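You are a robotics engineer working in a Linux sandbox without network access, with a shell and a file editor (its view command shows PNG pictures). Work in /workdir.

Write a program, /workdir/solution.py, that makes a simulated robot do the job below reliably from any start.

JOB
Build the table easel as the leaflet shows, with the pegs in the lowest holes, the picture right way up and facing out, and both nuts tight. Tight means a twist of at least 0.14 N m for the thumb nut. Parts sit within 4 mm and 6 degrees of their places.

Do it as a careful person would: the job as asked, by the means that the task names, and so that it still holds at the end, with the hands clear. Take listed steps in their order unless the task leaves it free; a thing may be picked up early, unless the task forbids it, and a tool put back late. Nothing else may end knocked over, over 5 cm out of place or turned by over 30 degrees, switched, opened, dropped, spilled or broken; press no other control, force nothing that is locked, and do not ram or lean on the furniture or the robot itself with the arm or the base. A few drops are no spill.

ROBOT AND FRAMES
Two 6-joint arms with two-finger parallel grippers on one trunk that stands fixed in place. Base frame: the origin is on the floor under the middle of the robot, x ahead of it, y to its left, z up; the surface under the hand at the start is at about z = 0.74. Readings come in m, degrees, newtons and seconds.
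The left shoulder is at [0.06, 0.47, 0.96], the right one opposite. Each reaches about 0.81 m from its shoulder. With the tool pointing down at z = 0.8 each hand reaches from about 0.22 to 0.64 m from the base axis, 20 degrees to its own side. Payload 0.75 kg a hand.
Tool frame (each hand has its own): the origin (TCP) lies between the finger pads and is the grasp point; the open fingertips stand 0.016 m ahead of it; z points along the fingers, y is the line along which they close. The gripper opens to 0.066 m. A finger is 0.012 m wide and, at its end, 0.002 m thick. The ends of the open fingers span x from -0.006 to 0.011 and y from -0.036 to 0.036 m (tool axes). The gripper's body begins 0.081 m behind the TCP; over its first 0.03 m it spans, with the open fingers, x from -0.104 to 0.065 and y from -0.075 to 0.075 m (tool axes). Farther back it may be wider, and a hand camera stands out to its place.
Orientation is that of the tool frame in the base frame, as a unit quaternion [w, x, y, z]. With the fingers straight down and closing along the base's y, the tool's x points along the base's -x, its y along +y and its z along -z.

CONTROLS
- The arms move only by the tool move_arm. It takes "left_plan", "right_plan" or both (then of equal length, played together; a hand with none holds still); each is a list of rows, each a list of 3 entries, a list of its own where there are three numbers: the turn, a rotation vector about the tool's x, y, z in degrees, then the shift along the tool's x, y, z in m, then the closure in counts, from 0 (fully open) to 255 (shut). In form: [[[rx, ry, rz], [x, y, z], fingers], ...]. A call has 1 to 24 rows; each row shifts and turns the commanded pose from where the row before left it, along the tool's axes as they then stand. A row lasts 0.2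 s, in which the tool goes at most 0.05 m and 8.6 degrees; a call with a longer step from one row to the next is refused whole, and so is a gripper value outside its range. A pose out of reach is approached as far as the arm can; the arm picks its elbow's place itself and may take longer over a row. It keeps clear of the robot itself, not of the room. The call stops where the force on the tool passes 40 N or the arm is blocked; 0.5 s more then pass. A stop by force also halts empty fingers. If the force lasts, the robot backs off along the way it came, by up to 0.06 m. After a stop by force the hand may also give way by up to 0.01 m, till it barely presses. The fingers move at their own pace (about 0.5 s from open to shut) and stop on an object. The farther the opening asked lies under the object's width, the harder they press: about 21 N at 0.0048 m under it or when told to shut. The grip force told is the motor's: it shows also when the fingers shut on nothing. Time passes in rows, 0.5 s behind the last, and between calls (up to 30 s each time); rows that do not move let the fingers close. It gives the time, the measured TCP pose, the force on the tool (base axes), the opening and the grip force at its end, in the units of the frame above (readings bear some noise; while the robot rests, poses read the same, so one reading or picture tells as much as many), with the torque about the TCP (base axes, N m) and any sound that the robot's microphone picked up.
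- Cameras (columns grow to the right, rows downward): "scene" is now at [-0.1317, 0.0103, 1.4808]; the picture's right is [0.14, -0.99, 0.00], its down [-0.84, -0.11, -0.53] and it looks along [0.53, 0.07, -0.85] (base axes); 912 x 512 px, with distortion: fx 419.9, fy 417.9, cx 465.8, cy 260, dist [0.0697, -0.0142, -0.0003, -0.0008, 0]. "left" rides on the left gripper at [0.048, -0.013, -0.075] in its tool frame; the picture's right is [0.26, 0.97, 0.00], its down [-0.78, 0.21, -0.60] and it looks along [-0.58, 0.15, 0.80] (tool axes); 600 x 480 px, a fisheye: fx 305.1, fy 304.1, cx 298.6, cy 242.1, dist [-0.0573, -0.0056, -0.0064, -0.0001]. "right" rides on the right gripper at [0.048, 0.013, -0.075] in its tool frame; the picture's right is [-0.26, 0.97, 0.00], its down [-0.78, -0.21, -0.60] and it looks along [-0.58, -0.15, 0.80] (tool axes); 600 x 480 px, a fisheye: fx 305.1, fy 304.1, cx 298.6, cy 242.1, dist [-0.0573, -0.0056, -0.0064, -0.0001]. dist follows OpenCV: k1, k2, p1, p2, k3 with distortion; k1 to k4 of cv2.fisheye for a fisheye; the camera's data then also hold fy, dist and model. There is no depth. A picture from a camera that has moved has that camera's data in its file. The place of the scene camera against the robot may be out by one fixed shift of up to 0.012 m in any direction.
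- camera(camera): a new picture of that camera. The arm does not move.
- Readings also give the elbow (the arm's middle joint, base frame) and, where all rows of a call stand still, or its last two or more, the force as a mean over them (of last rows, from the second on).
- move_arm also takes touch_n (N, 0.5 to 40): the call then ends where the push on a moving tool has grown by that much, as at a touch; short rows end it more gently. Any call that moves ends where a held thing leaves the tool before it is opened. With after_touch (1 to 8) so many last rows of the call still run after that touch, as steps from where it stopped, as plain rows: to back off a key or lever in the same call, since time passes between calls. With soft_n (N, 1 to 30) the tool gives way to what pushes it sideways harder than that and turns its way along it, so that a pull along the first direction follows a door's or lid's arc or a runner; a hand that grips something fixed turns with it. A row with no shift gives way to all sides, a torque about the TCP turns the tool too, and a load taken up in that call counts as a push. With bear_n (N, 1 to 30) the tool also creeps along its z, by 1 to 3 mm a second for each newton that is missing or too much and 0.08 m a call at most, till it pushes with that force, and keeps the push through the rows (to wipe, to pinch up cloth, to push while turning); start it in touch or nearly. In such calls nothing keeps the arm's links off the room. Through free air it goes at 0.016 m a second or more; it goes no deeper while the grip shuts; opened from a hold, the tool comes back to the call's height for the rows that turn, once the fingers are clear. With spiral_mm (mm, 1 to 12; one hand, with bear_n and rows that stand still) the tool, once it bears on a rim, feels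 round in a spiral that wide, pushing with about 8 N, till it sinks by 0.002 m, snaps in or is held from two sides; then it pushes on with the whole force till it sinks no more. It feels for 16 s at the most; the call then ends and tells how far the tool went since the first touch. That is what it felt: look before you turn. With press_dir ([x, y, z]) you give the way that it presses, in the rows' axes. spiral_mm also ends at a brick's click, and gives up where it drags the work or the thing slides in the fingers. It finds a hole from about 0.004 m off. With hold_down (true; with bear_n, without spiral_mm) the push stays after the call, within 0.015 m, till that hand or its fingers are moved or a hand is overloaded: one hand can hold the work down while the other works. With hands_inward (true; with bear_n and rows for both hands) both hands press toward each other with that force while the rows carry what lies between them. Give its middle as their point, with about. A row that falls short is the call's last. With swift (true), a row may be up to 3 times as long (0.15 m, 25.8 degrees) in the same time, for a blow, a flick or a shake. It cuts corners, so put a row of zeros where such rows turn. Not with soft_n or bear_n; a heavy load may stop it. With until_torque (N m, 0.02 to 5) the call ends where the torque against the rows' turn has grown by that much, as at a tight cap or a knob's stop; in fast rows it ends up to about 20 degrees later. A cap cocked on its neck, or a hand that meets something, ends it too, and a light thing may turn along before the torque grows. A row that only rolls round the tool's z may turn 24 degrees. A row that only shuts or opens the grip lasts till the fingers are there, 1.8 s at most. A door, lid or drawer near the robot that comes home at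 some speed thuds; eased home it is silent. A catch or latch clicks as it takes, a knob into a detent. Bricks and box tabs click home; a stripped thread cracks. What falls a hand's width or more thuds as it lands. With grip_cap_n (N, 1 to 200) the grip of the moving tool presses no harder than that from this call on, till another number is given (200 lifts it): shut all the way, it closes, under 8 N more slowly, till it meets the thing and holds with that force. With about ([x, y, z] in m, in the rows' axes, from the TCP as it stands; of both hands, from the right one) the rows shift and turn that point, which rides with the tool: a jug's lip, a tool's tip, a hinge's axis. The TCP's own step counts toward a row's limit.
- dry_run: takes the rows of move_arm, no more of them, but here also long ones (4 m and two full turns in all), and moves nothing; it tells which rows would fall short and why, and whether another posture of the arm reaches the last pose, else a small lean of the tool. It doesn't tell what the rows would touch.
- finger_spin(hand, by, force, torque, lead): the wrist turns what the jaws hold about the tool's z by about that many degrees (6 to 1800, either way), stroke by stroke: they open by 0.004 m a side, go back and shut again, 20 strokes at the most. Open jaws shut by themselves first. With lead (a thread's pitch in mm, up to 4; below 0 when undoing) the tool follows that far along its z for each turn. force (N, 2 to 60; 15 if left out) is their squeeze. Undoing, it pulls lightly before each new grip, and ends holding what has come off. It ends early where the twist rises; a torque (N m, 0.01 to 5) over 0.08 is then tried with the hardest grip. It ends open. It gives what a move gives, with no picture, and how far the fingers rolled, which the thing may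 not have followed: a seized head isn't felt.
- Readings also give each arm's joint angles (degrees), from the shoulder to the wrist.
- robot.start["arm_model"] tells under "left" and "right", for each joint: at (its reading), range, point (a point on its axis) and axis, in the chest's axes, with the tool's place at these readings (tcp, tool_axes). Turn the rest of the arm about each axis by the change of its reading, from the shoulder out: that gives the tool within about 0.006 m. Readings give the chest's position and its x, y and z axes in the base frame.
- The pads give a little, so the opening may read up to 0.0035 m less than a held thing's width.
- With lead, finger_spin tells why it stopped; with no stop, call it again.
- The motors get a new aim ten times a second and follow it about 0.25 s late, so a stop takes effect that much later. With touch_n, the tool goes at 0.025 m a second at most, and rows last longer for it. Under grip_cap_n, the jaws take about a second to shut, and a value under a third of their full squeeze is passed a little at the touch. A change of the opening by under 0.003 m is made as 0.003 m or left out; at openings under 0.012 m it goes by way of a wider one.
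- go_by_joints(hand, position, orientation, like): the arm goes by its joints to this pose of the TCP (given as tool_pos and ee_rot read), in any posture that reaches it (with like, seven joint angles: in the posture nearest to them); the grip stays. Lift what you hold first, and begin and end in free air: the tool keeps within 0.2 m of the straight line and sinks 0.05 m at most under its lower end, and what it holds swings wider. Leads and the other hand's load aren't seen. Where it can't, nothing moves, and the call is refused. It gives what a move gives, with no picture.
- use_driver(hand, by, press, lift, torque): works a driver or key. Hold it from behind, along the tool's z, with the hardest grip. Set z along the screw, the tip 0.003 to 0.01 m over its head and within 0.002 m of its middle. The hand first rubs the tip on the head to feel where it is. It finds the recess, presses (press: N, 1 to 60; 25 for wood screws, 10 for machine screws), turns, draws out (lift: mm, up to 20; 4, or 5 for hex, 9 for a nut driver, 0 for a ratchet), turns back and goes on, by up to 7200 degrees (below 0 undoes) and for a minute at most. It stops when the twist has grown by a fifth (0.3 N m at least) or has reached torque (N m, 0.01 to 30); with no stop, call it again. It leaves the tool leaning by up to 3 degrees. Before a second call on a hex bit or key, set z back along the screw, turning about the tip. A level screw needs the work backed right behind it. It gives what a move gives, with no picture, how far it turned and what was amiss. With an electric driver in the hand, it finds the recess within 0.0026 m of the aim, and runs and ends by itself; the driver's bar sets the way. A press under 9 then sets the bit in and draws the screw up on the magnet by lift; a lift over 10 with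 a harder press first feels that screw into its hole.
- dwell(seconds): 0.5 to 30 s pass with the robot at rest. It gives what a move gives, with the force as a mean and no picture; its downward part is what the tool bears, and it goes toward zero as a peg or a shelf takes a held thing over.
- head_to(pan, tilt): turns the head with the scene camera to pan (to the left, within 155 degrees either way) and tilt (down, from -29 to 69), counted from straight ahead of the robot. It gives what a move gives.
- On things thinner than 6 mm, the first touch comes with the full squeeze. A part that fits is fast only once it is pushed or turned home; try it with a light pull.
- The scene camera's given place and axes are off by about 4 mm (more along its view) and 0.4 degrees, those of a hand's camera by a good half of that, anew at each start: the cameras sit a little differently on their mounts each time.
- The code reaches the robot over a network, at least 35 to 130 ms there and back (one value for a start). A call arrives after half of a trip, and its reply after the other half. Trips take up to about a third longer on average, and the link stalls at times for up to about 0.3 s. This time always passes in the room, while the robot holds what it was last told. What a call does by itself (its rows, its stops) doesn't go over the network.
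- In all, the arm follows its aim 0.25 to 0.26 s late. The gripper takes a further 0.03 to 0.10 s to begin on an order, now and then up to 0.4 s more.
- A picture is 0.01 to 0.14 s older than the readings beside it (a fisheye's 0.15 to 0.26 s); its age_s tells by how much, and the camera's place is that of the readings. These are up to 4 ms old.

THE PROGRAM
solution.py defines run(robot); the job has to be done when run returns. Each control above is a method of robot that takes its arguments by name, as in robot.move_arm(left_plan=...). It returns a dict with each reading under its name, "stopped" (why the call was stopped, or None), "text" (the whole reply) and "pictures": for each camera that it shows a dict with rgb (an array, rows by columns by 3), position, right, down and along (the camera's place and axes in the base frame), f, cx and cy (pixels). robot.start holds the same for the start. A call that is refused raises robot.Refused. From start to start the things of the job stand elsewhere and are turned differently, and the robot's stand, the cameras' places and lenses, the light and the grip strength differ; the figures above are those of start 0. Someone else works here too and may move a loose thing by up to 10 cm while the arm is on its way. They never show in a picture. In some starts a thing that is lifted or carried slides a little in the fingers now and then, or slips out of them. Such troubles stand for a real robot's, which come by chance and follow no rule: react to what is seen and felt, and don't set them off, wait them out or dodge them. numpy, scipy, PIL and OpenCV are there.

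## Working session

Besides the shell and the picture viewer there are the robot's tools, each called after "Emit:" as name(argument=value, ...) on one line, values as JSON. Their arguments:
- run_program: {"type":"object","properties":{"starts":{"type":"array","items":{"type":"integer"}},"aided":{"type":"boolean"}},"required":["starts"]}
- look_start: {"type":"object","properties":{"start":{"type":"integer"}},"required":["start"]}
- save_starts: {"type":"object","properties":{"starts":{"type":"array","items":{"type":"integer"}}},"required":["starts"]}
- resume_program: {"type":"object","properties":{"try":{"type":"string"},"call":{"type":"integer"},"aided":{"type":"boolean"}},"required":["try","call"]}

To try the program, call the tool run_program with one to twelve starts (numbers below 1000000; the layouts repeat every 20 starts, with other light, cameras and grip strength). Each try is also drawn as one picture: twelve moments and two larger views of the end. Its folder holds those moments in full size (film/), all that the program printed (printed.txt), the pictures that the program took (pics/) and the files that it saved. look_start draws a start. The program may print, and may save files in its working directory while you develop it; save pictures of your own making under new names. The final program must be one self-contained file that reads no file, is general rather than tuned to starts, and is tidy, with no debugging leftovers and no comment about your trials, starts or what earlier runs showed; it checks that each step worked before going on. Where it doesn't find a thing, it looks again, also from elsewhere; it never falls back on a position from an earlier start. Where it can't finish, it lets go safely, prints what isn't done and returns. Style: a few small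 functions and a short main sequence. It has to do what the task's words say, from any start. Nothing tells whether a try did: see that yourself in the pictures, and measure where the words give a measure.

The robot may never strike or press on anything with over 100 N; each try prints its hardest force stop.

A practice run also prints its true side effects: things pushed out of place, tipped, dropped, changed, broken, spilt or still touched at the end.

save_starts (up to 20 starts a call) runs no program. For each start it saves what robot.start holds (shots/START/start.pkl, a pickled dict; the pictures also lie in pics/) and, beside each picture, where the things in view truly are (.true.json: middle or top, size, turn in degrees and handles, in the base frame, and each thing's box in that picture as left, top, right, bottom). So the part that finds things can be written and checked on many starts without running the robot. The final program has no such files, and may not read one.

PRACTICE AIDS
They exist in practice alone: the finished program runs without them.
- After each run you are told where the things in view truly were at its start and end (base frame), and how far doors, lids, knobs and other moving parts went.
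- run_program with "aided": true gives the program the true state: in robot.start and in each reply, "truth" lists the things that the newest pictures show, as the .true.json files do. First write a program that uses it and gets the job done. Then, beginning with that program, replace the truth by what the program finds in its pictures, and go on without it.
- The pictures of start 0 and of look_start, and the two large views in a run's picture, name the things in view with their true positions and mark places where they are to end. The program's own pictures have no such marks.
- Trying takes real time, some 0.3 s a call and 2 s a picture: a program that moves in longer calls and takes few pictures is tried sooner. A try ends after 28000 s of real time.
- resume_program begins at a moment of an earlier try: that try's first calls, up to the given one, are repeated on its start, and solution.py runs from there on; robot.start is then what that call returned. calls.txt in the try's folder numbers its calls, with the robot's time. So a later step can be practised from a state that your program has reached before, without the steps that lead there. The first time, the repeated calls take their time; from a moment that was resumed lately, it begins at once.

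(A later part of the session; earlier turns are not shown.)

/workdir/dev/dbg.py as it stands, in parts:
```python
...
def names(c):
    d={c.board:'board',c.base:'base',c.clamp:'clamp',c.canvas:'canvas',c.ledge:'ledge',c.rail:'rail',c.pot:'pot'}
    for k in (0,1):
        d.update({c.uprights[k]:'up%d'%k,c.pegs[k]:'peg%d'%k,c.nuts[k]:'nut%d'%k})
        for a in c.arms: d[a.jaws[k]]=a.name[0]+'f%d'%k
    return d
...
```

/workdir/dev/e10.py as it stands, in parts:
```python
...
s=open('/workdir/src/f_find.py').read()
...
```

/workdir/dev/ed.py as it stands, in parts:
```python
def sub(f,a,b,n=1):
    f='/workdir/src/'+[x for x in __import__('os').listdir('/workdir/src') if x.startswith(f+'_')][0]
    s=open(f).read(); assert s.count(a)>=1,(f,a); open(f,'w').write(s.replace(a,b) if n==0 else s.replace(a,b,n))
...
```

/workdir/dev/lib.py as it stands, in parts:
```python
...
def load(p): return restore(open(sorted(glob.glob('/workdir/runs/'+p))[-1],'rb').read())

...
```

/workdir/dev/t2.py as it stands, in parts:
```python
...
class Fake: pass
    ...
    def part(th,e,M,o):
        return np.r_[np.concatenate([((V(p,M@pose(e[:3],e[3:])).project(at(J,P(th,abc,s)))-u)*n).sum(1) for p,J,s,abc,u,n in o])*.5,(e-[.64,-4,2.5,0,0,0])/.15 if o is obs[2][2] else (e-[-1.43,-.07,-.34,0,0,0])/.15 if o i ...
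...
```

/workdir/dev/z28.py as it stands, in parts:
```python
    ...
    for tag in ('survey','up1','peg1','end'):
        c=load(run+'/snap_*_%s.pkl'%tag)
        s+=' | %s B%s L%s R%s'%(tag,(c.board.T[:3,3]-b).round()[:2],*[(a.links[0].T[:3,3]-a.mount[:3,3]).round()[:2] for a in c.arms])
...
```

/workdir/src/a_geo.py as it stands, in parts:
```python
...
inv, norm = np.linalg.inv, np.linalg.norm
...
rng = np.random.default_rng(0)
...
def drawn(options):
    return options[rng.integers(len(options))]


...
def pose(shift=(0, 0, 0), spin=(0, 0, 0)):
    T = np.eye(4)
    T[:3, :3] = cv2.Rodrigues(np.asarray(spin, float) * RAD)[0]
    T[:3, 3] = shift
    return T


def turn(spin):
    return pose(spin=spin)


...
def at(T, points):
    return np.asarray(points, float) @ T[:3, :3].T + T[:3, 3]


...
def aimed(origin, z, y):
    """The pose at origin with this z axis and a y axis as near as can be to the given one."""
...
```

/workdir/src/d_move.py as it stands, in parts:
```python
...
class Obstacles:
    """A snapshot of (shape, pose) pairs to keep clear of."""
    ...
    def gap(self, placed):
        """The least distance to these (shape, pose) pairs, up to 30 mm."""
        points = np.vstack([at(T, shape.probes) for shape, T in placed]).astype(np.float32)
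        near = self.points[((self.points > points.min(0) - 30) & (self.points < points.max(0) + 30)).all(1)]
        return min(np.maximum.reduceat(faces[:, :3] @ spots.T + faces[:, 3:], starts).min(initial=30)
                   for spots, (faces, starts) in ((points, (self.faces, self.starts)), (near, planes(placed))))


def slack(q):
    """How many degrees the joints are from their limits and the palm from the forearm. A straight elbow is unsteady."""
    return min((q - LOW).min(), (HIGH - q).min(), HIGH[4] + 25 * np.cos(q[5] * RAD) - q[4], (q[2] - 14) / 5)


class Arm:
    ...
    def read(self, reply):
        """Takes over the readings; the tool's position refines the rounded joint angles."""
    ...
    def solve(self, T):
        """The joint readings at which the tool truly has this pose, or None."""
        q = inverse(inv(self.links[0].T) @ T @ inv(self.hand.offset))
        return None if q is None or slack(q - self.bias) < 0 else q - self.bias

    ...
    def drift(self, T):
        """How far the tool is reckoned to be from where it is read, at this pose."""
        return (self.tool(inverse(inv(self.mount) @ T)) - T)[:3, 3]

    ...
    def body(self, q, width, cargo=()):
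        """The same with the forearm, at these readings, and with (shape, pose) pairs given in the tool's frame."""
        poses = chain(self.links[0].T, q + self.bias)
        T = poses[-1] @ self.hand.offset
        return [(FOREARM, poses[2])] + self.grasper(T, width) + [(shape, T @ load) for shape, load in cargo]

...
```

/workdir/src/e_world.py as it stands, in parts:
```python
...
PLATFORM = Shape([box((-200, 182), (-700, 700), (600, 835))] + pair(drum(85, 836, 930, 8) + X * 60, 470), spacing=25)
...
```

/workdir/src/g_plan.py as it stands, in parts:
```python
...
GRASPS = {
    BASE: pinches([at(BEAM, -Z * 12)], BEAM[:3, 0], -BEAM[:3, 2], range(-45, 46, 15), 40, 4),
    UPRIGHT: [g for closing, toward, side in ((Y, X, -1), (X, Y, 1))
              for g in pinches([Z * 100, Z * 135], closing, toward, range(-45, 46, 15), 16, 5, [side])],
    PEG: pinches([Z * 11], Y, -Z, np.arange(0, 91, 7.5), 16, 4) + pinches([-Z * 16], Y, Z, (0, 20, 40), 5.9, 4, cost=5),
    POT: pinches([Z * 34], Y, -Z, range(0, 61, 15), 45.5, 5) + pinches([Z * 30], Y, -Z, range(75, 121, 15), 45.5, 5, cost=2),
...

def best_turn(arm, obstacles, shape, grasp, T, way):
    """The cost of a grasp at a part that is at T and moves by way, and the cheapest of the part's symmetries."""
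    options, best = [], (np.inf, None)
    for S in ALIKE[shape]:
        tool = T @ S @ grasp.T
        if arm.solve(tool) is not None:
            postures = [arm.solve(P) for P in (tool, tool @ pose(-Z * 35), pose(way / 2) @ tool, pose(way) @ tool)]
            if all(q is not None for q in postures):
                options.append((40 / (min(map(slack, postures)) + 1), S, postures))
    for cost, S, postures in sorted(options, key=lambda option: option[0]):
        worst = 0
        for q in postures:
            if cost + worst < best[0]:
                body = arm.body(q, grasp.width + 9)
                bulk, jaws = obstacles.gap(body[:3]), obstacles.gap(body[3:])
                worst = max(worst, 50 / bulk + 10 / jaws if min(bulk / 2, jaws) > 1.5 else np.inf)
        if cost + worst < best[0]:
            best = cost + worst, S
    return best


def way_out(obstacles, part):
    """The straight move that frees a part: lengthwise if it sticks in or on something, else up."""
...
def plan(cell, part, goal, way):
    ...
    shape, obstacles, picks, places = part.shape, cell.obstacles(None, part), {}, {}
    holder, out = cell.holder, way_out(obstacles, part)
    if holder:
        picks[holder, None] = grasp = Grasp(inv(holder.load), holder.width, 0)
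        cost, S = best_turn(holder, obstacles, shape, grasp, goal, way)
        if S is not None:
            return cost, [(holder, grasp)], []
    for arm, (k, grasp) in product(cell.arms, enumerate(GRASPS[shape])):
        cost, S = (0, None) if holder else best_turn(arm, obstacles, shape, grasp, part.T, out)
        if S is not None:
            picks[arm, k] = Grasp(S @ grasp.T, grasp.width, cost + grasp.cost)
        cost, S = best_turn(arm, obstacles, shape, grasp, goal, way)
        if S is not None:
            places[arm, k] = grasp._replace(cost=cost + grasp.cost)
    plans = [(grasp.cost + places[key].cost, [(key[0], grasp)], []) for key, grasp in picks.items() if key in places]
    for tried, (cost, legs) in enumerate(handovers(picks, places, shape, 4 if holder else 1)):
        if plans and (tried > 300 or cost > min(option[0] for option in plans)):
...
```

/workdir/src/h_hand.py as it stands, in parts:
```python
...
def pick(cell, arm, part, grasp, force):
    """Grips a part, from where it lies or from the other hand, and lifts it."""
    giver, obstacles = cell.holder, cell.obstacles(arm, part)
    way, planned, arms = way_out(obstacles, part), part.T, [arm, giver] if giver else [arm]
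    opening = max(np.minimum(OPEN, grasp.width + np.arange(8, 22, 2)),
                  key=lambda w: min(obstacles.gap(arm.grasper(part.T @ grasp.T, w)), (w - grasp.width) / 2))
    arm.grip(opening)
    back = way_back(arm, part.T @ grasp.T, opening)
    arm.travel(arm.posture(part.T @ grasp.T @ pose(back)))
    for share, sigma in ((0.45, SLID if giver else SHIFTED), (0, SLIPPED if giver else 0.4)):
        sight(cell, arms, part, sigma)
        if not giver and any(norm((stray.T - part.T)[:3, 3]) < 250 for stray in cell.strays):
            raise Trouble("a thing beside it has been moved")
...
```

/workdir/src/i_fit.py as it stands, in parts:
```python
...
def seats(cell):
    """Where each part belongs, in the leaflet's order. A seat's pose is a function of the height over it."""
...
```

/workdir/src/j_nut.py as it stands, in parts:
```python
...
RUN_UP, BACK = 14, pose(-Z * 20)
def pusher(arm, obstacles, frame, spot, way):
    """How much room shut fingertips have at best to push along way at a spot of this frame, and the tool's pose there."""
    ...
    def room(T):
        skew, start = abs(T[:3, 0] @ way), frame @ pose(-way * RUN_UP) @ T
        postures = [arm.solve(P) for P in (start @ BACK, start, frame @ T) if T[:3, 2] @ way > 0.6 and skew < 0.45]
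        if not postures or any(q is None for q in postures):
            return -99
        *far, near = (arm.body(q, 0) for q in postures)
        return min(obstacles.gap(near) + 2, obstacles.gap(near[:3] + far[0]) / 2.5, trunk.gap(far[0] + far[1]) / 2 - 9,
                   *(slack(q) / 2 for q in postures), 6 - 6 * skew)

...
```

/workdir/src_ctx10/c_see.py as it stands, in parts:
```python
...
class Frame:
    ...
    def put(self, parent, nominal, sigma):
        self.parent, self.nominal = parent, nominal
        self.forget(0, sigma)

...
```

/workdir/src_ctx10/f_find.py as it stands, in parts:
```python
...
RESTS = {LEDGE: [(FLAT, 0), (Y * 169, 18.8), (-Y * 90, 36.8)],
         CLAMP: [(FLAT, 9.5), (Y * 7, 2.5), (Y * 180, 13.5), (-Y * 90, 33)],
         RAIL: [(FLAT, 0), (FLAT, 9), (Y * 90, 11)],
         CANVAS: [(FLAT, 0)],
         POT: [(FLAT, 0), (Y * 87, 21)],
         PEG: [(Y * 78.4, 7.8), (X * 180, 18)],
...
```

```bash
cd /workdir/dev; cat lib.py | head -40; cat ed.py; ls ../runs/031_start28/snap*; grep -E "shove|steady|reached|fell short|!!" ../runs/031_start2[028]/log.txt | head -60
```

```text
import glob,pickle,sys,json,time,os
for f in sorted(glob.glob('/workdir/src/[a-y]_*.py'))+['/workdir/dev/dbg.py','/workdir/dev/hooks.py']: exec(compile(open(f).read(),f,'exec'))
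from tools import grid
def load(p): return restore(open(sorted(glob.glob('/workdir/runs/'+p))[-1],'rb').read())

from tools import loadpic
def pics(run):
    "call number -> picture file"
    d='/workdir/runs/'+run; cams=[int(l.split()[0]) for l in open(d+'/calls.txt') if 'camera' in l]
    fs=sorted(glob.glob(d+'/pics/*.png'),key=lambda f:int(f.split('/')[-1].split('_')[0])); fs=[f for f in fs if not f.split('/')[-1].startswith('000_')]
    return dict(zip(cams[-len(fs):],fs[-len(cams):]))
def viewof(c,f):
    n=f.split('_')[-1][:-4]; arm={'left':c.left,'right':c.right}.get(n)
    return View(loadpic(f),arm.eye if arm else c.head,c.left.bulk+c.right.bulk+[a.stalk for a in c.arms if a is not arm]+[c.platform])
def lastviews(run,c):
    P=pics(run); k=CALLS[0]; out=[]
    while k in P: out.insert(0,viewof(c,P[k])); k-=1
    return out
def sub(f,a,b,n=1):
    f='/workdir/src/'+[x for x in __import__('os').listdir('/workdir/src') if x.startswith(f+'_')][0]
    s=open(f).read(); assert s.count(a)>=1,(f,a); open(f,'w').write(s.replace(a,b) if n==0 else s.replace(a,b,n))
def redo(f,start,end,new):
    f='/workdir/src/'+[x for x in __import__('os').listdir('/workdir/src') if x.startswith(f+'_')][0]
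    s=open(f).read(); i=s.index(start); j=s.index(end,i+1) if end else len(s); open(f,'w').write(s[:i]+new+s[j:])
../runs/031_start28/snap_1086_seated.pkl
../runs/031_start28/snap_1147_tight.pkl
../runs/031_start28/snap_1195_held.pkl
../runs/031_start28/snap_1222_in.pkl
../runs/031_start28/snap_1227_nut1.pkl
../runs/031_start28/snap_130_in.pkl
../runs/031_start28/snap_135_pot.pkl
../runs/031_start28/snap_1469_seated.pkl
../runs/031_start28/snap_1518_tight.pkl
../runs/031_start28/snap_153_held.pkl
../runs/031_start28/snap_1548_end.pkl
../runs/031_start28/snap_187_in.pkl
../runs/031_start28/snap_192_up0.pkl
../runs/031_start28/snap_211_held.pkl
../runs/031_start28/snap_249_in.pkl
../runs/031_start28/snap_254_up1.pkl
../runs/031_start28/snap_273_held.pkl
../runs/031_start28/snap_336_in.pkl
../runs/031_start28/snap_341_peg0.pkl
../runs/031_start28/snap_363_held.pkl
../runs/031_start28/snap_403_in.pkl
../runs/031_start28/snap_408_peg1.pkl
../runs/031_start28/snap_418_trouble.pkl
../runs/031_start28/snap_446_trouble.pkl
../runs/031_start28/snap_481_trouble.pkl
../runs/031_start28/snap_509_trouble.pkl
../runs/031_start28/snap_540_trouble.pkl
../runs/031_start28/snap_605_held.pkl
../runs/031_start28/snap_651_in.pkl
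../runs/031_start28/snap_656_ledge.pkl
../runs/031_start28/snap_678_held.pkl
../runs/031_start28/snap_717_in.pkl
../runs/031_start28/snap_722_canvas.pkl
../runs/031_start28/snap_741_held.pkl
../runs/031_start28/snap_774_in.pkl
../runs/031_start28/snap_779_clamp.pkl
../runs/031_start28/snap_796_held.pkl
../runs/031_start28/snap_80_survey.pkl
../runs/031_start28/snap_824_in.pkl
../runs/031_start28/snap_829_rail.pkl
../runs/031_start28/snap_847_held.pkl
../runs/031_start28/snap_871_in.pkl
../runs/031_start28/snap_876_nut0.pkl
../runs/031_start28/snap_98_held.pkl
../runs/031_start20/log.txt:[435 767s] !! stopped in row 4 (right hand): the force on the tool passed its limit at 44 N (the readings are from after the stop); the commanded pose is now the measured one ['stopped in row 4 (right hand): the force on the tool passed its limit at 44 N (the readings are from after the stop); the commanded pose is now the measured one']
../runs/031_start20/log.txt:[435 767s] TROUBLE the right arm fell short: stopped in row 4 (right hand): the force on the tool passed its limit at 44 N (the readings are from after the stop); the commanded pose is now the measured one
../runs/031_start20/log.txt:[469 846s] !! stopped in row 4 (right hand): the force on the tool passed its limit at 45 N (the readings are from after the stop); the commanded pose is now the measured one ['stopped in row 4 (right hand): the force on the tool passed its limit at 45 N (the readings are from after the stop); the commanded pose is now the measured one']
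../runs/031_start20/log.txt:[469 846s] TROUBLE the right arm fell short: stopped in row 4 (right hand): the force on the tool passed its limit at 45 N (the readings are from after the stop); the commanded pose is now the measured one
../runs/031_start20/log.txt:[503 931s] !! stopped in row 4 (right hand): the force on the tool passed its limit at 40 N (the readings are from after the stop); the commanded pose is now the measured one ['stopped in row 4 (right hand): the force on the tool passed its limit at 40 N (the readings are from after the stop); the commanded pose is now the measured one']
../runs/031_start20/log.txt:[503 931s] TROUBLE the right arm fell short: stopped in row 4 (right hand): the force on the tool passed its limit at 40 N (the readings are from after the stop); the commanded pose is now the measured one
../runs/031_start20/log.txt:[535 1005s] !! stopped in row 4 (right hand): the force on the tool passed its limit at 65 N (the readings are from after the stop); the commanded pose is now the measured one ['stopped in row 4 (right hand): the force on the tool passed its limit at 65 N (the readings are from after the stop); the commanded pose is now the measured one']
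../runs/031_start20/log.txt:[535 1005s] TROUBLE the right arm fell short: stopped in row 4 (right hand): the force on the tool passed its limit at 65 N (the readings are from after the stop); the commanded pose is now the measured one
../runs/031_start20/log.txt:[568 1083s] !! stopped in row 4 (right hand): the force on the tool passed its limit at 40 N (the readings are from after the stop); the commanded pose is now the measured one ['stopped in row 4 (right hand): the force on the tool passed its limit at 40 N (the readings are from after the stop); the commanded pose is now the measured one']
../runs/031_start20/log.txt:[568 1083s] TROUBLE the right arm fell short: stopped in row 4 (right hand): the force on the tool passed its limit at 40 N (the readings are from after the stop); the commanded pose is now the measured one
../runs/031_start20/log.txt:[601 1160s] !! stopped in row 4 (right hand): the force on the tool passed its limit at 42 N (the readings are from after the stop); the commanded pose is now the measured one ['stopped in row 4 (right hand): the force on the tool passed its limit at 42 N (the readings are from after the stop); the commanded pose is now the measured one']
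../runs/031_start20/log.txt:[601 1160s] TROUBLE the right arm fell short: stopped in row 4 (right hand): the force on the tool passed its limit at 42 N (the readings are from after the stop); the commanded pose is now the measured one
../runs/031_start20/log.txt:[633 1232s] !! stopped in row 4 (right hand): the force on the tool passed its limit at 52 N (the readings are from after the stop); the commanded pose is now the measured one ['stopped in row 4 (right hand): the force on the tool passed its limit at 52 N (the readings are from after the stop); the commanded pose is now the measured one']
../runs/031_start20/log.txt:[633 1232s] TROUBLE the right arm fell short: stopped in row 4 (right hand): the force on the tool passed its limit at 52 N (the readings are from after the stop); the commanded pose is now the measured one
../runs/031_start20/log.txt:[667 1317s] !! stopped in row 3 (right hand): the force on the tool passed its limit at 70 N (the readings are from after the stop); the commanded pose is now the measured one ['stopped in row 3 (right hand): the force on the tool passed its limit at 70 N (the readings are from after the stop); the commanded pose is now the measured one']
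../runs/031_start20/log.txt:[667 1317s] TROUBLE the right arm fell short: stopped in row 3 (right hand): the force on the tool passed its limit at 70 N (the readings are from after the stop); the commanded pose is now the measured one
../runs/031_start22/log.txt:[262 464s] !! stopped in row 12 (left hand): the held thing left the tool; the commanded pose is now the measured one ['heard: thud', 'stopped in row 12 (left hand): the held thing left the tool; the commanded pose is now the measured one']
../runs/031_start22/log.txt:[262 464s] TROUBLE the left arm fell short: stopped in row 12 (left hand): the held thing left the tool; the commanded pose is now the measured one
../runs/031_start28/log.txt:[418 745s] !! None ["right hand out of reach, approached as far as the arm can: row 5 (row 5: the arm would meet the robot's body; short by 0.004 m and 0.0 degrees)"]
../runs/031_start28/log.txt:[418 745s] TROUBLE the right arm fell short: out of reach
../runs/031_start28/log.txt:[446 815s] !! None ["right hand out of reach, approached as far as the arm can: row 4 (row 4: the arm would meet the robot's body; short by 0.004 m and 0.0 degrees)"]
../runs/031_start28/log.txt:[446 815s] TROUBLE the right arm fell short: out of reach
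../runs/031_start28/log.txt:[481 891s] !! stopped in row 9 (right hand): the held thing left the tool; the commanded pose is now the measured one ['stopped in row 9 (right hand): the held thing left the tool; the commanded pose is now the measured one']
../runs/031_start28/log.txt:[481 891s] TROUBLE the right arm fell short: stopped in row 9 (right hand): the held thing left the tool; the commanded pose is now the measured one
../runs/031_start28/log.txt:[509 968s] !! None ["right hand out of reach, approached as far as the arm can: row 5 (row 5: the arm would meet the robot's body; short by 0.007 m and 0.0 degrees)"]
../runs/031_start28/log.txt:[509 968s] TROUBLE the right arm fell short: out of reach
../runs/031_start28/log.txt:[540 1038s] !! None ["right hand out of reach, approached as far as the arm can: row 3 (row 3: the arm would meet the robot's body; short by 0.006 m and 0.0 degrees)"]
../runs/031_start28/log.txt:[540 1038s] TROUBLE the right arm fell short: out of reach
```

```bash
cd /workdir/dev; export OMP_NUM_THREADS=1; cat > z31.py <<'E'
exec(open("lib.py").read())
import glob
for run in sys.argv[1:]:
    c=load(run+'/snap_*_tight.pkl')
    c.platform.nominal = pose(c.right.drift(aimed((250, -250, 790), -Z, X)))
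    print(run,'drift',c.platform.nominal[:3,3].round(1),'base',c.base.T[:3,3].round())
    for peg in c.pegs:
        seat,obstacles=seats(c)[peg],c.obstacles(None,peg)
        for arm in c.arms:
            frame,way=seat.pose(0),-Z
            r,T=pusher(arm,obstacles,frame,(-2.5,0,18),way)
            if r<-50: print('  ',names(c)[peg],arm.name,r); continue
            trunk = Obstacles([(PLATFORM, c.platform.T)])
            skew, start = abs(T[:3, 0] @ way), frame @ pose(-way * RUN_UP) @ T
            postures = [arm.solve(P) for P in (start @ BACK, start, frame @ T)]
            *far, near = (arm.body(q, 0) for q in postures)
            print('  ',names(c)[peg],arm.name,round(r,2),'near',obstacles.gap(near).round(1),'bulk',obstacles.gap(near[:3]+far[0]).round(1),'trunk',[trunk.gap(b).round(1) for b in far+[near]],'slack',np.round([slack(q) for q in postures],1),'skew',round(skew,2),'z',T[:3,2].round(2))
E
python z31.py 031_start28 031_start22 031_start21 031_start23; grep -hE "shove|steady|reached" ../runs/03[01]_start*/log.txt | head -70
```

```text
031_start28 drift [10.5 -2.8  2.1] base [381.   4. 749.]
   peg0 left 1.69 near -0.3 bulk 19.5 trunk [np.float32(23.3), np.float32(23.1), np.float32(28.3)] slack [5.8 4.7 3.8] skew 0.24 z [-0.23  0.09 -0.97]
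   peg0 right 1.78 near -0.1 bulk 16.7 trunk [np.float32(21.8), np.float32(21.6), np.float32(26.6)] slack [8.7 8.5 8.7] skew 0.25 z [-0.23  0.13 -0.96]
   peg1 left 1.43 near -0.6 bulk 11.6 trunk [np.float32(21.3), np.float32(21.1), np.float32(26.2)] slack [16.3 16.2 16. ] skew 0.24 z [-0.23  0.12 -0.96]
   peg1 right 1.49 near -0.5 bulk 18.9 trunk [np.float32(21.5), np.float32(22.3), np.float32(27.7)] slack [12.8 12.4 12.2] skew 0.25 z [-0.24  0.12 -0.96]
031_start22 drift [ 1.3 -5.3  2.1] base [378. -58. 750.]
   peg0 left 2.15 near 0.1 bulk 19.0 trunk [np.float32(23.4), np.float32(23.1), np.float32(27.3)] slack [9.2 6.7 5.9] skew 0.25 z [-0.22 -0.23 -0.95]
   peg0 right 2.25 near 0.2 bulk 6.4 trunk [np.float32(24.7), np.float32(25.2), np.float32(23.0)] slack [19.3 19.2 18.9] skew 0.25 z [-0.23 -0.09 -0.97]
   peg1 left 1.42 near -0.6 bulk 17.8 trunk [np.float32(23.4), np.float32(23.1), np.float32(28.1)] slack [17.7 17.2 17. ] skew 0.25 z [-0.23 -0.22 -0.95]
   peg1 right 0.75 near -1.2 bulk 18.7 trunk [np.float32(20.3), np.float32(20.7), np.float32(18.7)] slack [15.9 15.5 15.3] skew 0.2 z [-0.18  0.15 -0.97]
031_start21 drift [0.4 8.  0.2] base [424. -48. 749.]
   peg0 left 2.35 near 0.3 bulk 9.9 trunk [np.float32(25.8), np.float32(25.6), np.float32(26.4)] slack [9.5 6.8 5.8] skew 0.16 z [-0.16 -0.31 -0.94]
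   peg0 right 2.86 near 0.9 bulk 8.3 trunk [np.float32(24.3), np.float32(24.1), np.float32(22.8)] slack [19.4 19.  18.7] skew 0.05 z [-0.13 -0.05 -0.99]
   peg1 left 2.81 near 0.8 bulk 9.2 trunk [np.float32(23.9), np.float32(23.7), np.float32(22.5)] slack [11.9 10.8  9.9] skew 0.19 z [-0.16  0.16 -0.97]
   peg1 right 2.93 near 0.9 bulk 11.6 trunk [np.float32(24.4), np.float32(24.2), np.float32(28.4)] slack [12.1 11.2 10.2] skew 0.2 z [-0.18 -0.11 -0.98]
031_start23 drift [-2.4  4.3  0.7] base [468. -51. 749.]
   peg0 left 2.31 near 0.6 bulk 6.8 trunk [np.float32(22.8), np.float32(30.0), np.float32(30.0)] slack [8.9 5.8 4.6] skew 0.15 z [-0.07 -0.44 -0.9 ]
   peg0 right 3.27 near 1.3 bulk 8.3 trunk [np.float32(30.0), np.float32(30.0), np.float32(30.0)] slack [20.6 20.  19.7] skew 0.18 z [-0.16  0.12 -0.98]
   peg1 left 3.24 near 1.2 bulk 9.7 trunk [np.float32(30.0), np.float32(30.0), np.float32(30.0)] slack [13.4 12.7 11.6] skew 0.15 z [-0.15  0.02 -0.99]
   peg1 right 3.24 near 1.2 bulk 8.2 trunk [np.float32(30.0), np.float32(28.6), np.float32(30.0)] slack [10.9  9.2  8. ] skew 0.1 z [-0.14 -0.05 -0.99]
[1449 2333s] shove peg0 4.8080444 right (array([-0.19,  0.1 , -0.98]), array([ 0.98,  0.03, -0.19]))
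[1452 2352s] steady left 5.999099868055275
[1477 2406s]   reached -8 [1.95 1.28 7.62] [-1.9, -1.2, -0.2]
[1478 2406s]   reached -2 [0.78 4.74 6.88] [-6.3, -4.0, 0.7]
[1479 2407s]   reached 3 [-4.73  3.32  1.79] [-9.7, -7.6, 6.1]
[1480 2408s]   reached 9 [-9.18  1.75 -5.54] [-6.9, -9.7, 3.1]
[1509 2478s] shove peg0 4.7384768 right (array([-0.17,  0.13, -0.98]), array([ 0.99,  0.04, -0.17]))
[1512 2501s] steady left 5.9986071303770165
[1542 2572s]   reached -8 [ 0.22 -0.7   8.28] [-2.8, -4.1, 0.1]
[1543 2572s]   reached -2 [-0.79  1.47  3.57] [-4.2, -1.8, -0.4]
[1544 2573s]   reached 3 [-4.29  3.74  2.3 ] [-8.6, -7.8, 5.3]
[1545 2574s]   reached 9 [-8.44  2.91 -3.15] [-7.9, -7.5, 3.0]
[1922 2748s] shove peg0 4.7567873 right (array([-0.01,  0.1 , -0.99]), array([-1.  , -0.  ,  0.01]))
[1925 2764s] steady left 5.997522801670496
[1952 2809s]   reached -8 [-1.76  0.67  9.73] [-4.8, -3.2, -0.1]
[1953 2809s]   reached -2 [-1.88  4.19  8.52] [-6.5, -4.6, -0.8]
[1954 2811s]   reached 3 [-1.49  7.23  6.16] [-13.7, -10.2, 6.6]
[1955 2812s]   reached 9 [-2.71 11.29  2.35] [-15.1, -9.9, 6.6]
[1984 2871s] shove peg0 4.5967407 left (array([-0.19, -0.29, -0.94]), array([ 0.98,  0.01, -0.2 ]))
[1987 2887s] steady right 5.9949328199130125
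[2015 2939s]   reached -8 [-2.53  2.    8.3 ] [-6.3, 9.3, 4.2]
[2016 2940s]   reached -2 [-4.8  -2.99  5.9 ] [-9.7, 9.8, 5.1]
[2017 2940s]   reached 3 [-4.91 -4.27  1.08] [-10.2, 9.4, 5.2]
[2018 2941s]   reached 9 [-9.1  -3.7  -6.14] [-11.3, 11.3, 4.2]
[1890 2807s] shove peg0 2.3566284 right (array([ 0.14,  0.37, -0.92]), array([-0.85,  0.52,  0.08]))
[1892 2822s] steady left 5.996568157774192
[1923 2883s]   reached -8 [-0.49  2.11  9.8 ] [-14.5, -3.2, 1.0]
[1924 2884s]   reached -2 [0.71 3.31 3.87] [-13.5, -3.1, 1.4]
[1925 2885s]   reached 3 [ 1.83  3.62 -1.71] [-14.8, -5.0, 10.3]
[1926 2886s]   reached 9 [  0.73  -8.18 -15.54] [-2.9, -4.9, -0.6]
[1956 2957s] shove peg0 2.55365 right (array([ 0.14,  0.29, -0.95]), array([-0.89,  0.47,  0.01]))
[1959 2976s] steady left 5.996973016030083
[1989 3034s]   reached -8 [ 0.09 -2.07  7.74] [-6.1, -3.4, 1.2]
[1990 3035s]   reached -2 [-1.4  -4.23  0.73] [-6.2, -4.2, 5.3]
[1991 3036s]   reached 3 [-2.47 -2.23 -3.32] [-7.9, -5.8, 0.9]
[1992 3037s]   reached 9 [-3.97 -1.15 -8.69] [-6.5, -5.1, 5.1]
[2018 3089s] shove peg0 2.6958618 right (array([ 0.05,  0.02, -1.  ]), array([-0.99,  0.1 , -0.05]))
[2020 3102s] steady left 5.998439798767481
[2051 3155s]   reached -8 [-0.88 -0.97  8.09] [-3.7, -3.3, -0.8]
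[2052 3156s]   reached -2 [-0.72 -0.4   2.13] [-5.7, -6.3, 5.5]
[2053 3156s]   reached 3 [-1.5  -1.18 -3.4 ] [-4.7, -4.5, 0.2]
[2054 3157s]   reached 9 [-2.12 -2.02 -9.54] [-6.0, -6.7, 5.2]
[2081 3216s] shove peg0 1.1577759 right (array([-0.16, -0.04, -0.99]), array([ 0.04,  1.  , -0.04]))
[2084 3231s] steady left 5.998709794143532
[2110 3278s]   reached -8 [ 0.33 -1.07  8.54] [-5.0, -5.0, 0.4]
[2111 3279s]   reached -2 [-3.57 -1.81  2.49] [-5.2, -6.7, 4.2]
[2112 3279s]   reached 3 [-2.36  0.26 -1.3 ] [-13.4, -11.5, 0.9]
[2113 3280s]   reached 9 [-5.28  2.27 -7.19] [-7.4, -6.4, 4.9]
[1687 2509s] shove peg0 4.0947022 right (array([ 0.08,  0.4 , -0.91]), array([-0.85,  0.5 ,  0.15]))
[1690 2525s] steady left 5.999210523188887
[1723 2583s]   reached -8 [-0.07  1.12 10.36] [-12.6, -9.2, 3.1]
[1724 2584s]   reached -2 [-0.66  2.09  4.79] [-12.8, -8.7, 1.8]
[1725 2585s]   reached 3 [-5.08  2.5  -0.36] [-9.5, -6.9, 5.3]
[1726 2586s]   reached 9 [ -0.3   -1.56 -10.22] [-4.3, -5.4, 0.5]
[2169 3388s] shove peg0 -2.236084 right (array([-0.65,  0.17, -0.74]), array([-0.08, -0.99, -0.15]))
[1927 2759s] shove peg0 3.2955933 right (array([ 0.12,  0.45, -0.88]), array([-0.84,  0.52,  0.15]))
[1930 2773s] steady left 5.996069798114751
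[1963 2840s]   reached -8 [-0.29 -1.67  6.93] [-4.7, -2.9, -0.9]
[1964 2840s]   reached -2 [-0.17 -0.91  1.92] [-6.4, -4.9, 0.9]
[1965 2841s]   reached 3 [-3.15 -1.31 -3.02] [-5.9, -3.6, 5.6]
[1966 2842s]   reached 9 [-4.7   0.61 -6.51] [-10.2, -6.6, -0.7]
[1255 1966s] shove canvas 5.999244727287514 right (array([0.04, 1.  , 0.01]), array([-0.27,  0.  ,  0.96]))
[1258 1982s] steady left 5.998966932269556
[1288 2028s]   reached -9.6 depth 0 [ 0.18 -9.62 -0.22] [6.9, 0.9, -6.8]
[1289 2029s]   reached -5.4 depth 0 [ 0.46 -5.36 -2.88] [-6.1, -2.4, 3.1]
[1290 2030s]   reached -0.5 depth 0 [-0.04 -0.48 -0.29] [6.6, 1.1, -6.2]
[1161 1827s] shove canvas 5.999874905680961 right (array([0.05, 1.  , 0.02]), array([-0.44,  0.  ,  0.9 ]))
[1164 1844s] steady left 5.999735956791721
[1191 1891s]   reached -9.9 depth 0 [-1.34 -9.9  -1.63] [8.8, 2.0, -7.0]
[1192 1892s]   reached -5.7 depth 0 [-0.8  -5.72 -3.9 ] [-8.8, -3.0, 4.1]
```

```bash
cd /workdir/dev; export OMP_NUM_THREADS=1; cat > e12.py <<'E'
from ed import *
sub('j','trunk.gap(far[0] + far[1]) / 2 - 9','trunk.gap(far[0] + far[1]) / 2 - 6')
E
python e12.py; grep -E "TROUBLE|in mount|plan |locate|!!" ../runs/031_start34/log.txt | cut -c1-220 | sed -n 1,60p; cat lk.py; cat dbg.py
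```

```text
[36 74s] locate pot 0.75 [-86.74 382.26   1.9    0.42  -1.49   0.5 ]
[36 74s] locate nut0 0.86 [-95.78 286.59   1.94   0.11  -0.37   0.71]
[36 74s] locate nut1 0.84 [-149.22  360.35    1.23   -0.11    0.25   -1.14]
[68 165s] locate ledge 0.81 [-119.43 -298.49   -0.49   -0.64    0.88 -176.29]
[68 165s] locate rail 0.9 [  60.34 -265.56    8.12    0.42    0.1     0.18]
[70 189s] plan pot 8.5 [('left', array([-2., -2., 30.]), array([-0.4, -0.4, -0.9]))]
[118 249s] plan up0 9.5 [('left', array([ -5.,   0., 134.]), array([-1. ,  0. , -0.3]))]
[177 335s] plan up1 8.7 [('left', array([ -5.,   0., 134.]), array([-1. ,  0. , -0.3]))]
[234 421s] plan peg0 13.1 [('left', array([-3.,  2.,  9.]), array([-0.8,  0.5, -0.4]))]
[298 520s] plan peg1 11.2 [('left', array([-3.,  2., 10.]), array([-0.8,  0.5, -0.3]))]
[355 608s] plan ledge 25.1 [('right', array([-10.,   0.,   6.]), array([ 0.,  0., -1.])), ('left', array([-10.,  27.,   8.]), array([ 0. , -1. , -0.3]))]
[459 784s] in mount: it binds h 175.7
[460 788s] TROUBLE it binds
[477 819s] plan ledge 6.1 [('left', array([-11.,  27.,   7.]), array([ 0. , -1. , -0.2]))]
[525 873s] plan canvas 16.0 [('right', array([  0., -77., 110.]), array([ 0. ,  0.9, -0.5]))]
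[591 970s] plan clamp 16.8 [('right', array([ -8., -28.,   5.]), array([ 0. ,  0.8, -0.6]))]
[611 1011s] !! stopped in row 5 (right hand): the held thing left the tool; the commanded pose is now the measured one ['stopped in row 5 (right hand): the held thing left the tool; the commanded pose is now the measured
[611 1011s] TROUBLE the right arm fell short: stopped in row 5 (right hand): the held thing left the tool; the commanded pose is now the measured one
[626 1036s] locate clamp 0.82 [  24.29 -261.01    7.5    -0.36   16.73   -6.27]
[626 1036s] TROUBLE no grasp serves
[644 1091s] TROUBLE no grasp serves
[665 1142s] TROUBLE no grasp serves
[688 1197s] TROUBLE no grasp serves
[710 1248s] TROUBLE no grasp serves
[731 1295s] TROUBLE no grasp serves
[752 1345s] TROUBLE no grasp serves
import cv2,sys,numpy as np
from tools import grid
run=sys.argv[1]; s=float(sys.argv[2])
ims=[]
for k in map(int,sys.argv[3:]):
    im=cv2.imread('/workdir/runs/%s/look_%04d.jpg'%(run,k))
    for j in range(im.shape[1]//900):
        i=cv2.resize(im[:,j*900:j*900+900],None,fx=s,fy=s,interpolation=cv2.INTER_AREA); cv2.putText(i,str(k),(4,20),0,.7,(0,255,0),2); ims.append(i)
cv2.imwrite('/workdir/v/a.png',grid(ims,max(1,int(1850/ims[0].shape[1]))))
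import pickle, time, base64, zlib
np.set_printoptions(precision=2,suppress=True,linewidth=220)
def reset(): Frame.every,Frame.error,Frame.cov=[],np.zeros(0),np.zeros((0,0))
def overlay(view,bodies,scene,s=2,crop=None):
    im=cv2.resize(np.ascontiguousarray(view.picture['rgb'][:,:,::-1]),None,fx=s,fy=s,interpolation=cv2.INTER_CUBIC)
    for b,k in view.edges(bodies,scene).items():
        px,n,_,_=view.predict(b,k); m,c=view.nearest_edges(px,n,2); lit=m*0+1
        for u,ok,l in zip(px,(abs(m)<1)&(c>0),lit): cv2.circle(im,tuple(int(x) for x in np.round(((u+.5)*s-.5)*4)),3,(255,60,0) if ok else (0,0,255) if l else (0,200,0),-1,cv2.LINE_AA,2)
    return im[::-1,::-1] if view.picture.get('model')=='fisheye' else im
def names(c):
    d={c.board:'board',c.base:'base',c.clamp:'clamp',c.canvas:'canvas',c.ledge:'ledge',c.rail:'rail',c.pot:'pot'}
    for k in (0,1):
        d.update({c.uprights[k]:'up%d'%k,c.pegs[k]:'peg%d'%k,c.nuts[k]:'nut%d'%k})
        for a in c.arms: d[a.jaws[k]]=a.name[0]+'f%d'%k
    return d
def tell(c,r): n=names(c); return ' '.join('%s %.2f/%d'%(n[b],*v) for b,v in r.items() if v[1])
def six(T): return np.r_[T[:3,3],spin_of(T)]
def sigma(f): return np.sqrt(np.diag(Frame.cov)[f.slot])
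```

```bash
cd /workdir/dev; export OMP_NUM_THREADS=1; ls ../runs/031_start34/look_06[12]*; python lk.py 031_start34 1 $(ls ../runs/031_start34/look_06[12]* | sed 's/.*look_0*//;s/.jpg//' | tail -2)
```

```text
../runs/031_start34/look_0610.jpg
../runs/031_start34/look_0621.jpg
../runs/031_start34/look_0626.jpg
```

View /workdir/v/a.png

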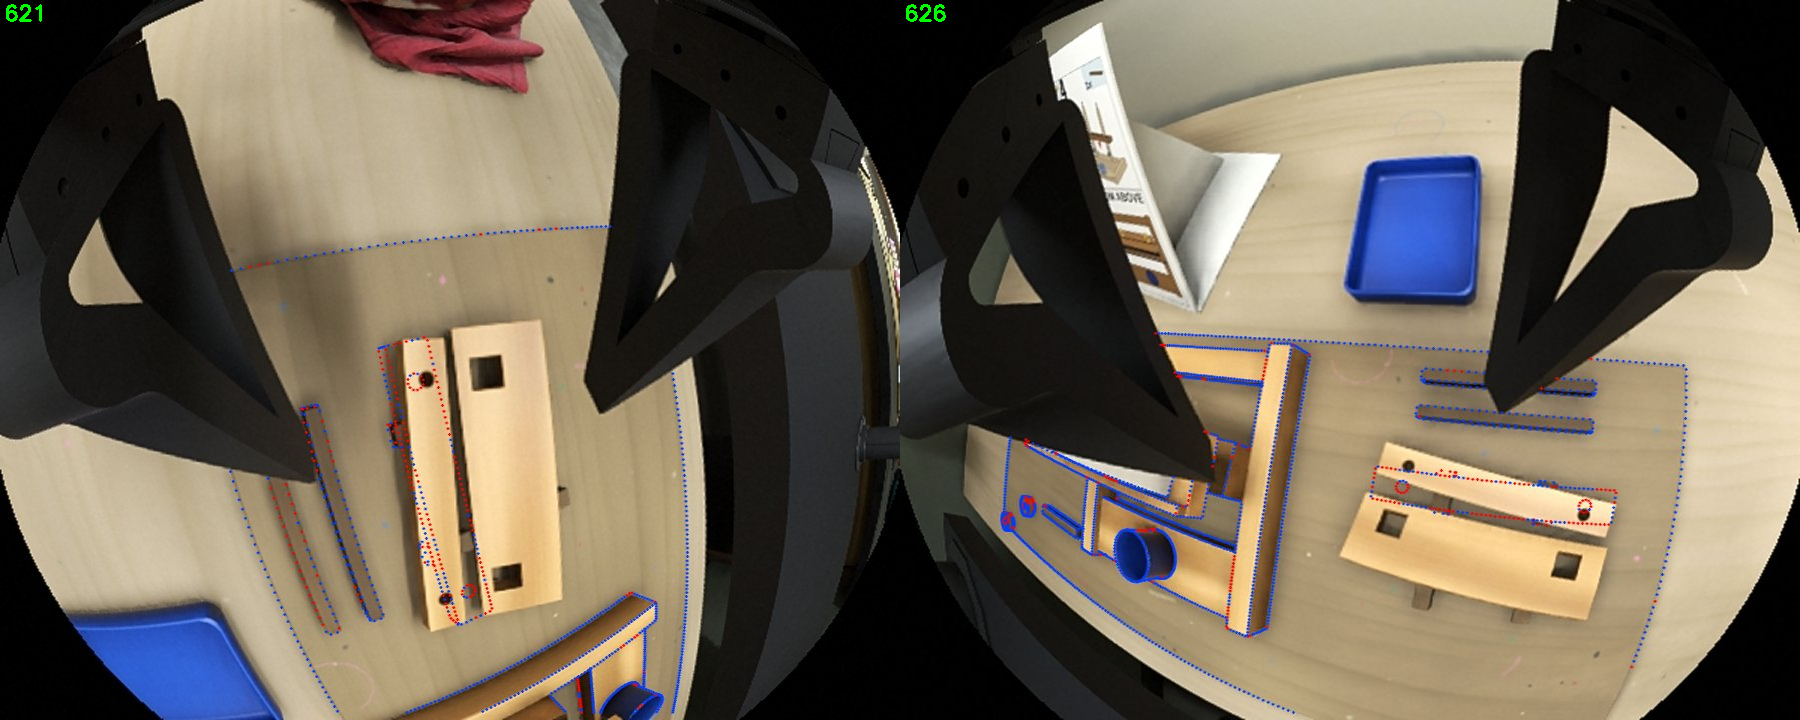

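```bash
cd /workdir/dev; export OMP_NUM_THREADS=1; cp -r ../src ../src_ctx11; cat > e13.py <<'E'
from ed import *
sub('g','''def best_turn(arm, obstacles, shape, grasp, T, way):
    """The cost of a grasp at a part that is at T and moves by way, and the cheapest of the part's symmetries."""''',
'''def best_turn(arm, obstacles, shape, grasp, T, way, least=1.5):
    """The cost of a grasp at a part that is at T and moves by way, and the cheapest of the part's symmetries.
    The open jaws need the least room; under 1.5 mm it costs dearly."""''')
sub('g','''                worst = max(worst, 50 / bulk + 10 / jaws if min(bulk / 2, jaws) > 1.5 else np.inf)''',
'''                cramp = 10 / jaws if jaws > 1.5 else 70 - 20 * jaws + 20 * rng.random()
                worst = max(worst, 50 / bulk + cramp if bulk > 3 and jaws > least else np.inf)''')
sub('g','best_turn(arm, obstacles, shape, grasp, part.T, out)','best_turn(arm, obstacles, shape, grasp, part.T, out, -3.5)')
sub('h','grasp.width + np.arange(8, 22, 2)','grasp.width + np.arange(4, 22, 2)')
E
python e13.py
cat > z32.py <<'E'
exec(open("lib.py").read())
# stress: random resting poses, is there any pick?
def anypick(c,part,least):
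    shape,obstacles=part.shape,c.obstacles(None,part); out=way_out(obstacles,part)
    for arm,g in product(c.arms,GRASPS[shape]):
        cost,S=best_turn(arm,obstacles,shape,g,part.T,out,least)
        if S is not None: return True
    return False
for run in sys.argv[1:]:
  for name,tag in (('up0','pot'),('peg0','up1'),('ledge','peg1'),('clamp','canvas'),('rail','clamp'),('nut0','rail')):
    c=load(run+'/snap_*_%s.pkl'%tag); part={v:k for k,v in names(c).items()}[name]; home=(inv(c.board.T)@part.T)[:3,3]; b=(inv(c.board.T)@c.base.T)[:3,3]
    ob=c.obstacles(None,part); n=0; res=[]; bad=[]
    while n<30:
        spin,h=drawn(RESTS[part.shape]); xy=home+rng.random()*(b-home)+rng.normal(0,45,3)
        T=pose((xy[0],xy[1],h+0.6),Z*rng.uniform(0,360))@turn(spin); T=pose(-(at(T,part.shape.middle)-T[:3,3])*(1,1,0))@T
        if ob.gap([(part.shape,c.board.T@T)])<0 or at(T,part.shape.corners)[:,2].min()>2: continue
        part.put(c.board,T,0); n+=1
        a=anypick(c,part,1.5); bb=a or anypick(c,part,-3.5); res.append((a,bb))
        if not bb: bad.append((at(T,part.shape.middle).round().tolist(),np.round(spin).tolist()))
    print(run,name,np.mean(res,0),bad,flush=True)
E
time python z32.py 031_start28 > /tmp/s1.txt 2>&1 &
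time python z32.py 031_start25 > /tmp/s2.txt 2>&1; wait; cat /tmp/s1.txt /tmp/s2.txt
```

```text
031_start28 up0 [0.03 0.07] [([161.0, 146.0, 9.0], [69.0, 69.0, 69.0]), ([167.0, 163.0, 9.0], [0.0, 90.0, 0.0]), ([157.0, 137.0, 9.0], [69.0, 69.0, 69.0]), ([158.0, 102.0, 9.0], [69.0, 69.0, 69.0]), ([156.0, 174.0, 9.0], [69.0, 69.0, 69.0]), ([152.0, 190.0, 9.0], [69.0, 69.0, 69.0]), ([164.0, 195.0, 9.0], [0.0, 90.0, 0.0]), ([171.0, 130.0, 9.0], [69.0, 69.0, 69.0]), ([149.0, 180.0, 9.0], [0.0, 90.0, 0.0]), ([159.0, 163.0, 9.0], [69.0, 69.0, 69.0]), ([155.0, 117.0, 9.0], [69.0, 69.0, 69.0]), ([163.0, 133.0, 9.0], [69.0, 69.0, 69.0]), ([161.0, 126.0, 9.0], [69.0, 69.0, 69.0]), ([155.0, 126.0, 9.0], [69.0, 69.0, 69.0]), ([35.0, 128.0, 9.0], [69.0, 69.0, 69.0]), ([148.0, 193.0, 9.0], [69.0, 69.0, 69.0]), ([162.0, 88.0, 9.0], [69.0, 69.0, 69.0]), ([24.0, 129.0, 9.0], [0.0, 90.0, 0.0]), ([171.0, 152.0, 9.0], [0.0, 90.0, 0.0]), ([162.0, 119.0, 9.0], [0.0, 90.0, 0.0]), ([154.0, 65.0, 9.0], [0.0, 90.0, 0.0]), ([158.0, 189.0, 9.0], [69.0, 69.0, 69.0]), ([144.0, 191.0, 9.0], [0.0, 90.0, 0.0]), ([155.0, 131.0, 9.0], [69.0, 69.0, 69.0]), ([45.0, 128.0, 9.0], [69.0, 69.0, 69.0]), ([165.0, 82.0, 9.0], [0.0, 90.0, 0.0]), ([151.0, 135.0, 9.0], [0.0, 90.0, 0.0]), ([157.0, 80.0, 9.0], [0.0, 90.0, 0.0])]
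031_start28 peg0 [0.93 1.  ] []
031_start28 ledge [0.9  0.93] [([-99.0, -311.0, 9.0], [0.0, 169.0, 0.0]), ([-108.0, -260.0, 9.0], [0.0, 169.0, 0.0])]
031_start28 clamp [0.97 0.97] [([20.0, -235.0, 11.0], [0.0, 180.0, 0.0])]
031_start28 rail [0.9 1. ] []
031_start28 nut0 [0.9 0.9] [([4.0, 28.0, 14.0], [0.0, 90.0, 0.0]), ([5.0, 61.0, 14.0], [0.0, 90.0, 0.0]), ([82.0, 55.0, 8.0], [180.0, 0.0, 0.0])]
031_start25 up0 [0.03 0.07] [([161.0, 146.0, 9.0], [69.0, 69.0, 69.0]), ([158.0, 102.0, 9.0], [69.0, 69.0, 69.0]), ([156.0, 174.0, 9.0], [69.0, 69.0, 69.0]), ([171.0, 130.0, 9.0], [69.0, 69.0, 69.0]), ([158.0, 70.0, 9.0], [0.0, 90.0, 0.0]), ([154.0, 117.0, 9.0], [69.0, 69.0, 69.0]), ([163.0, 132.0, 9.0], [69.0, 69.0, 69.0]), ([165.0, 202.0, 9.0], [0.0, 90.0, 0.0]), ([161.0, 126.0, 9.0], [69.0, 69.0, 69.0]), ([155.0, 126.0, 9.0], [69.0, 69.0, 69.0]), ([158.0, 98.0, 9.0], [0.0, 90.0, 0.0]), ([35.0, 128.0, 9.0], [69.0, 69.0, 69.0]), ([149.0, 193.0, 9.0], [69.0, 69.0, 69.0]), ([24.0, 129.0, 9.0], [69.0, 69.0, 69.0]), ([171.0, 152.0, 9.0], [0.0, 90.0, 0.0]), ([154.0, 65.0, 9.0], [0.0, 90.0, 0.0]), ([158.0, 189.0, 9.0], [69.0, 69.0, 69.0]), ([144.0, 191.0, 9.0], [0.0, 90.0, 0.0]), ([155.0, 131.0, 9.0], [69.0, 69.0, 69.0]), ([45.0, 128.0, 9.0], [69.0, 69.0, 69.0]), ([162.0, -69.0, 9.0], [0.0, 90.0, 0.0]), ([151.0, 135.0, 9.0], [0.0, 90.0, 0.0]), ([160.0, 119.0, 9.0], [69.0, 69.0, 69.0]), ([47.0, 132.0, 9.0], [0.0, 90.0, 0.0]), ([153.0, 164.0, 9.0], [69.0, 69.0, 69.0]), ([160.0, 115.0, 9.0], [69.0, 69.0, 69.0]), ([5.0, 122.0, 9.0], [69.0, 69.0, 69.0]), ([169.0, -12.0, 9.0], [0.0, 90.0, 0.0])]
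031_start25 peg0 [0.77 0.83] [([94.0, -2.0, 22.0], [180.0, 0.0, 0.0]), ([160.0, 46.0, 22.0], [180.0, 0.0, 0.0]), ([91.0, -2.0, 8.0], [0.0, 78.0, 0.0]), ([95.0, 41.0, 8.0], [0.0, 78.0, 0.0]), ([87.0, 59.0, 8.0], [0.0, 78.0, 0.0])]
031_start25 ledge [1. 1.] []
031_start25 clamp [0.93 1.  ] []
031_start25 rail [0.83 0.9 ] [([122.0, -151.0, 12.0], [0.0, 90.0, 0.0]), ([89.0, -167.0, 12.0], [0.0, 90.0, 0.0]), ([113.0, -139.0, 12.0], [0.0, 90.0, 0.0])]
031_start25 nut0 [0.93 0.97] [([109.0, 33.0, 14.0], [0.0, 90.0, 0.0])]
real	0m57.631s
user	0m57.045s
sys	0m0.075s

real	1m8.275s
user	1m7.807s
sys	0m0.068s
```

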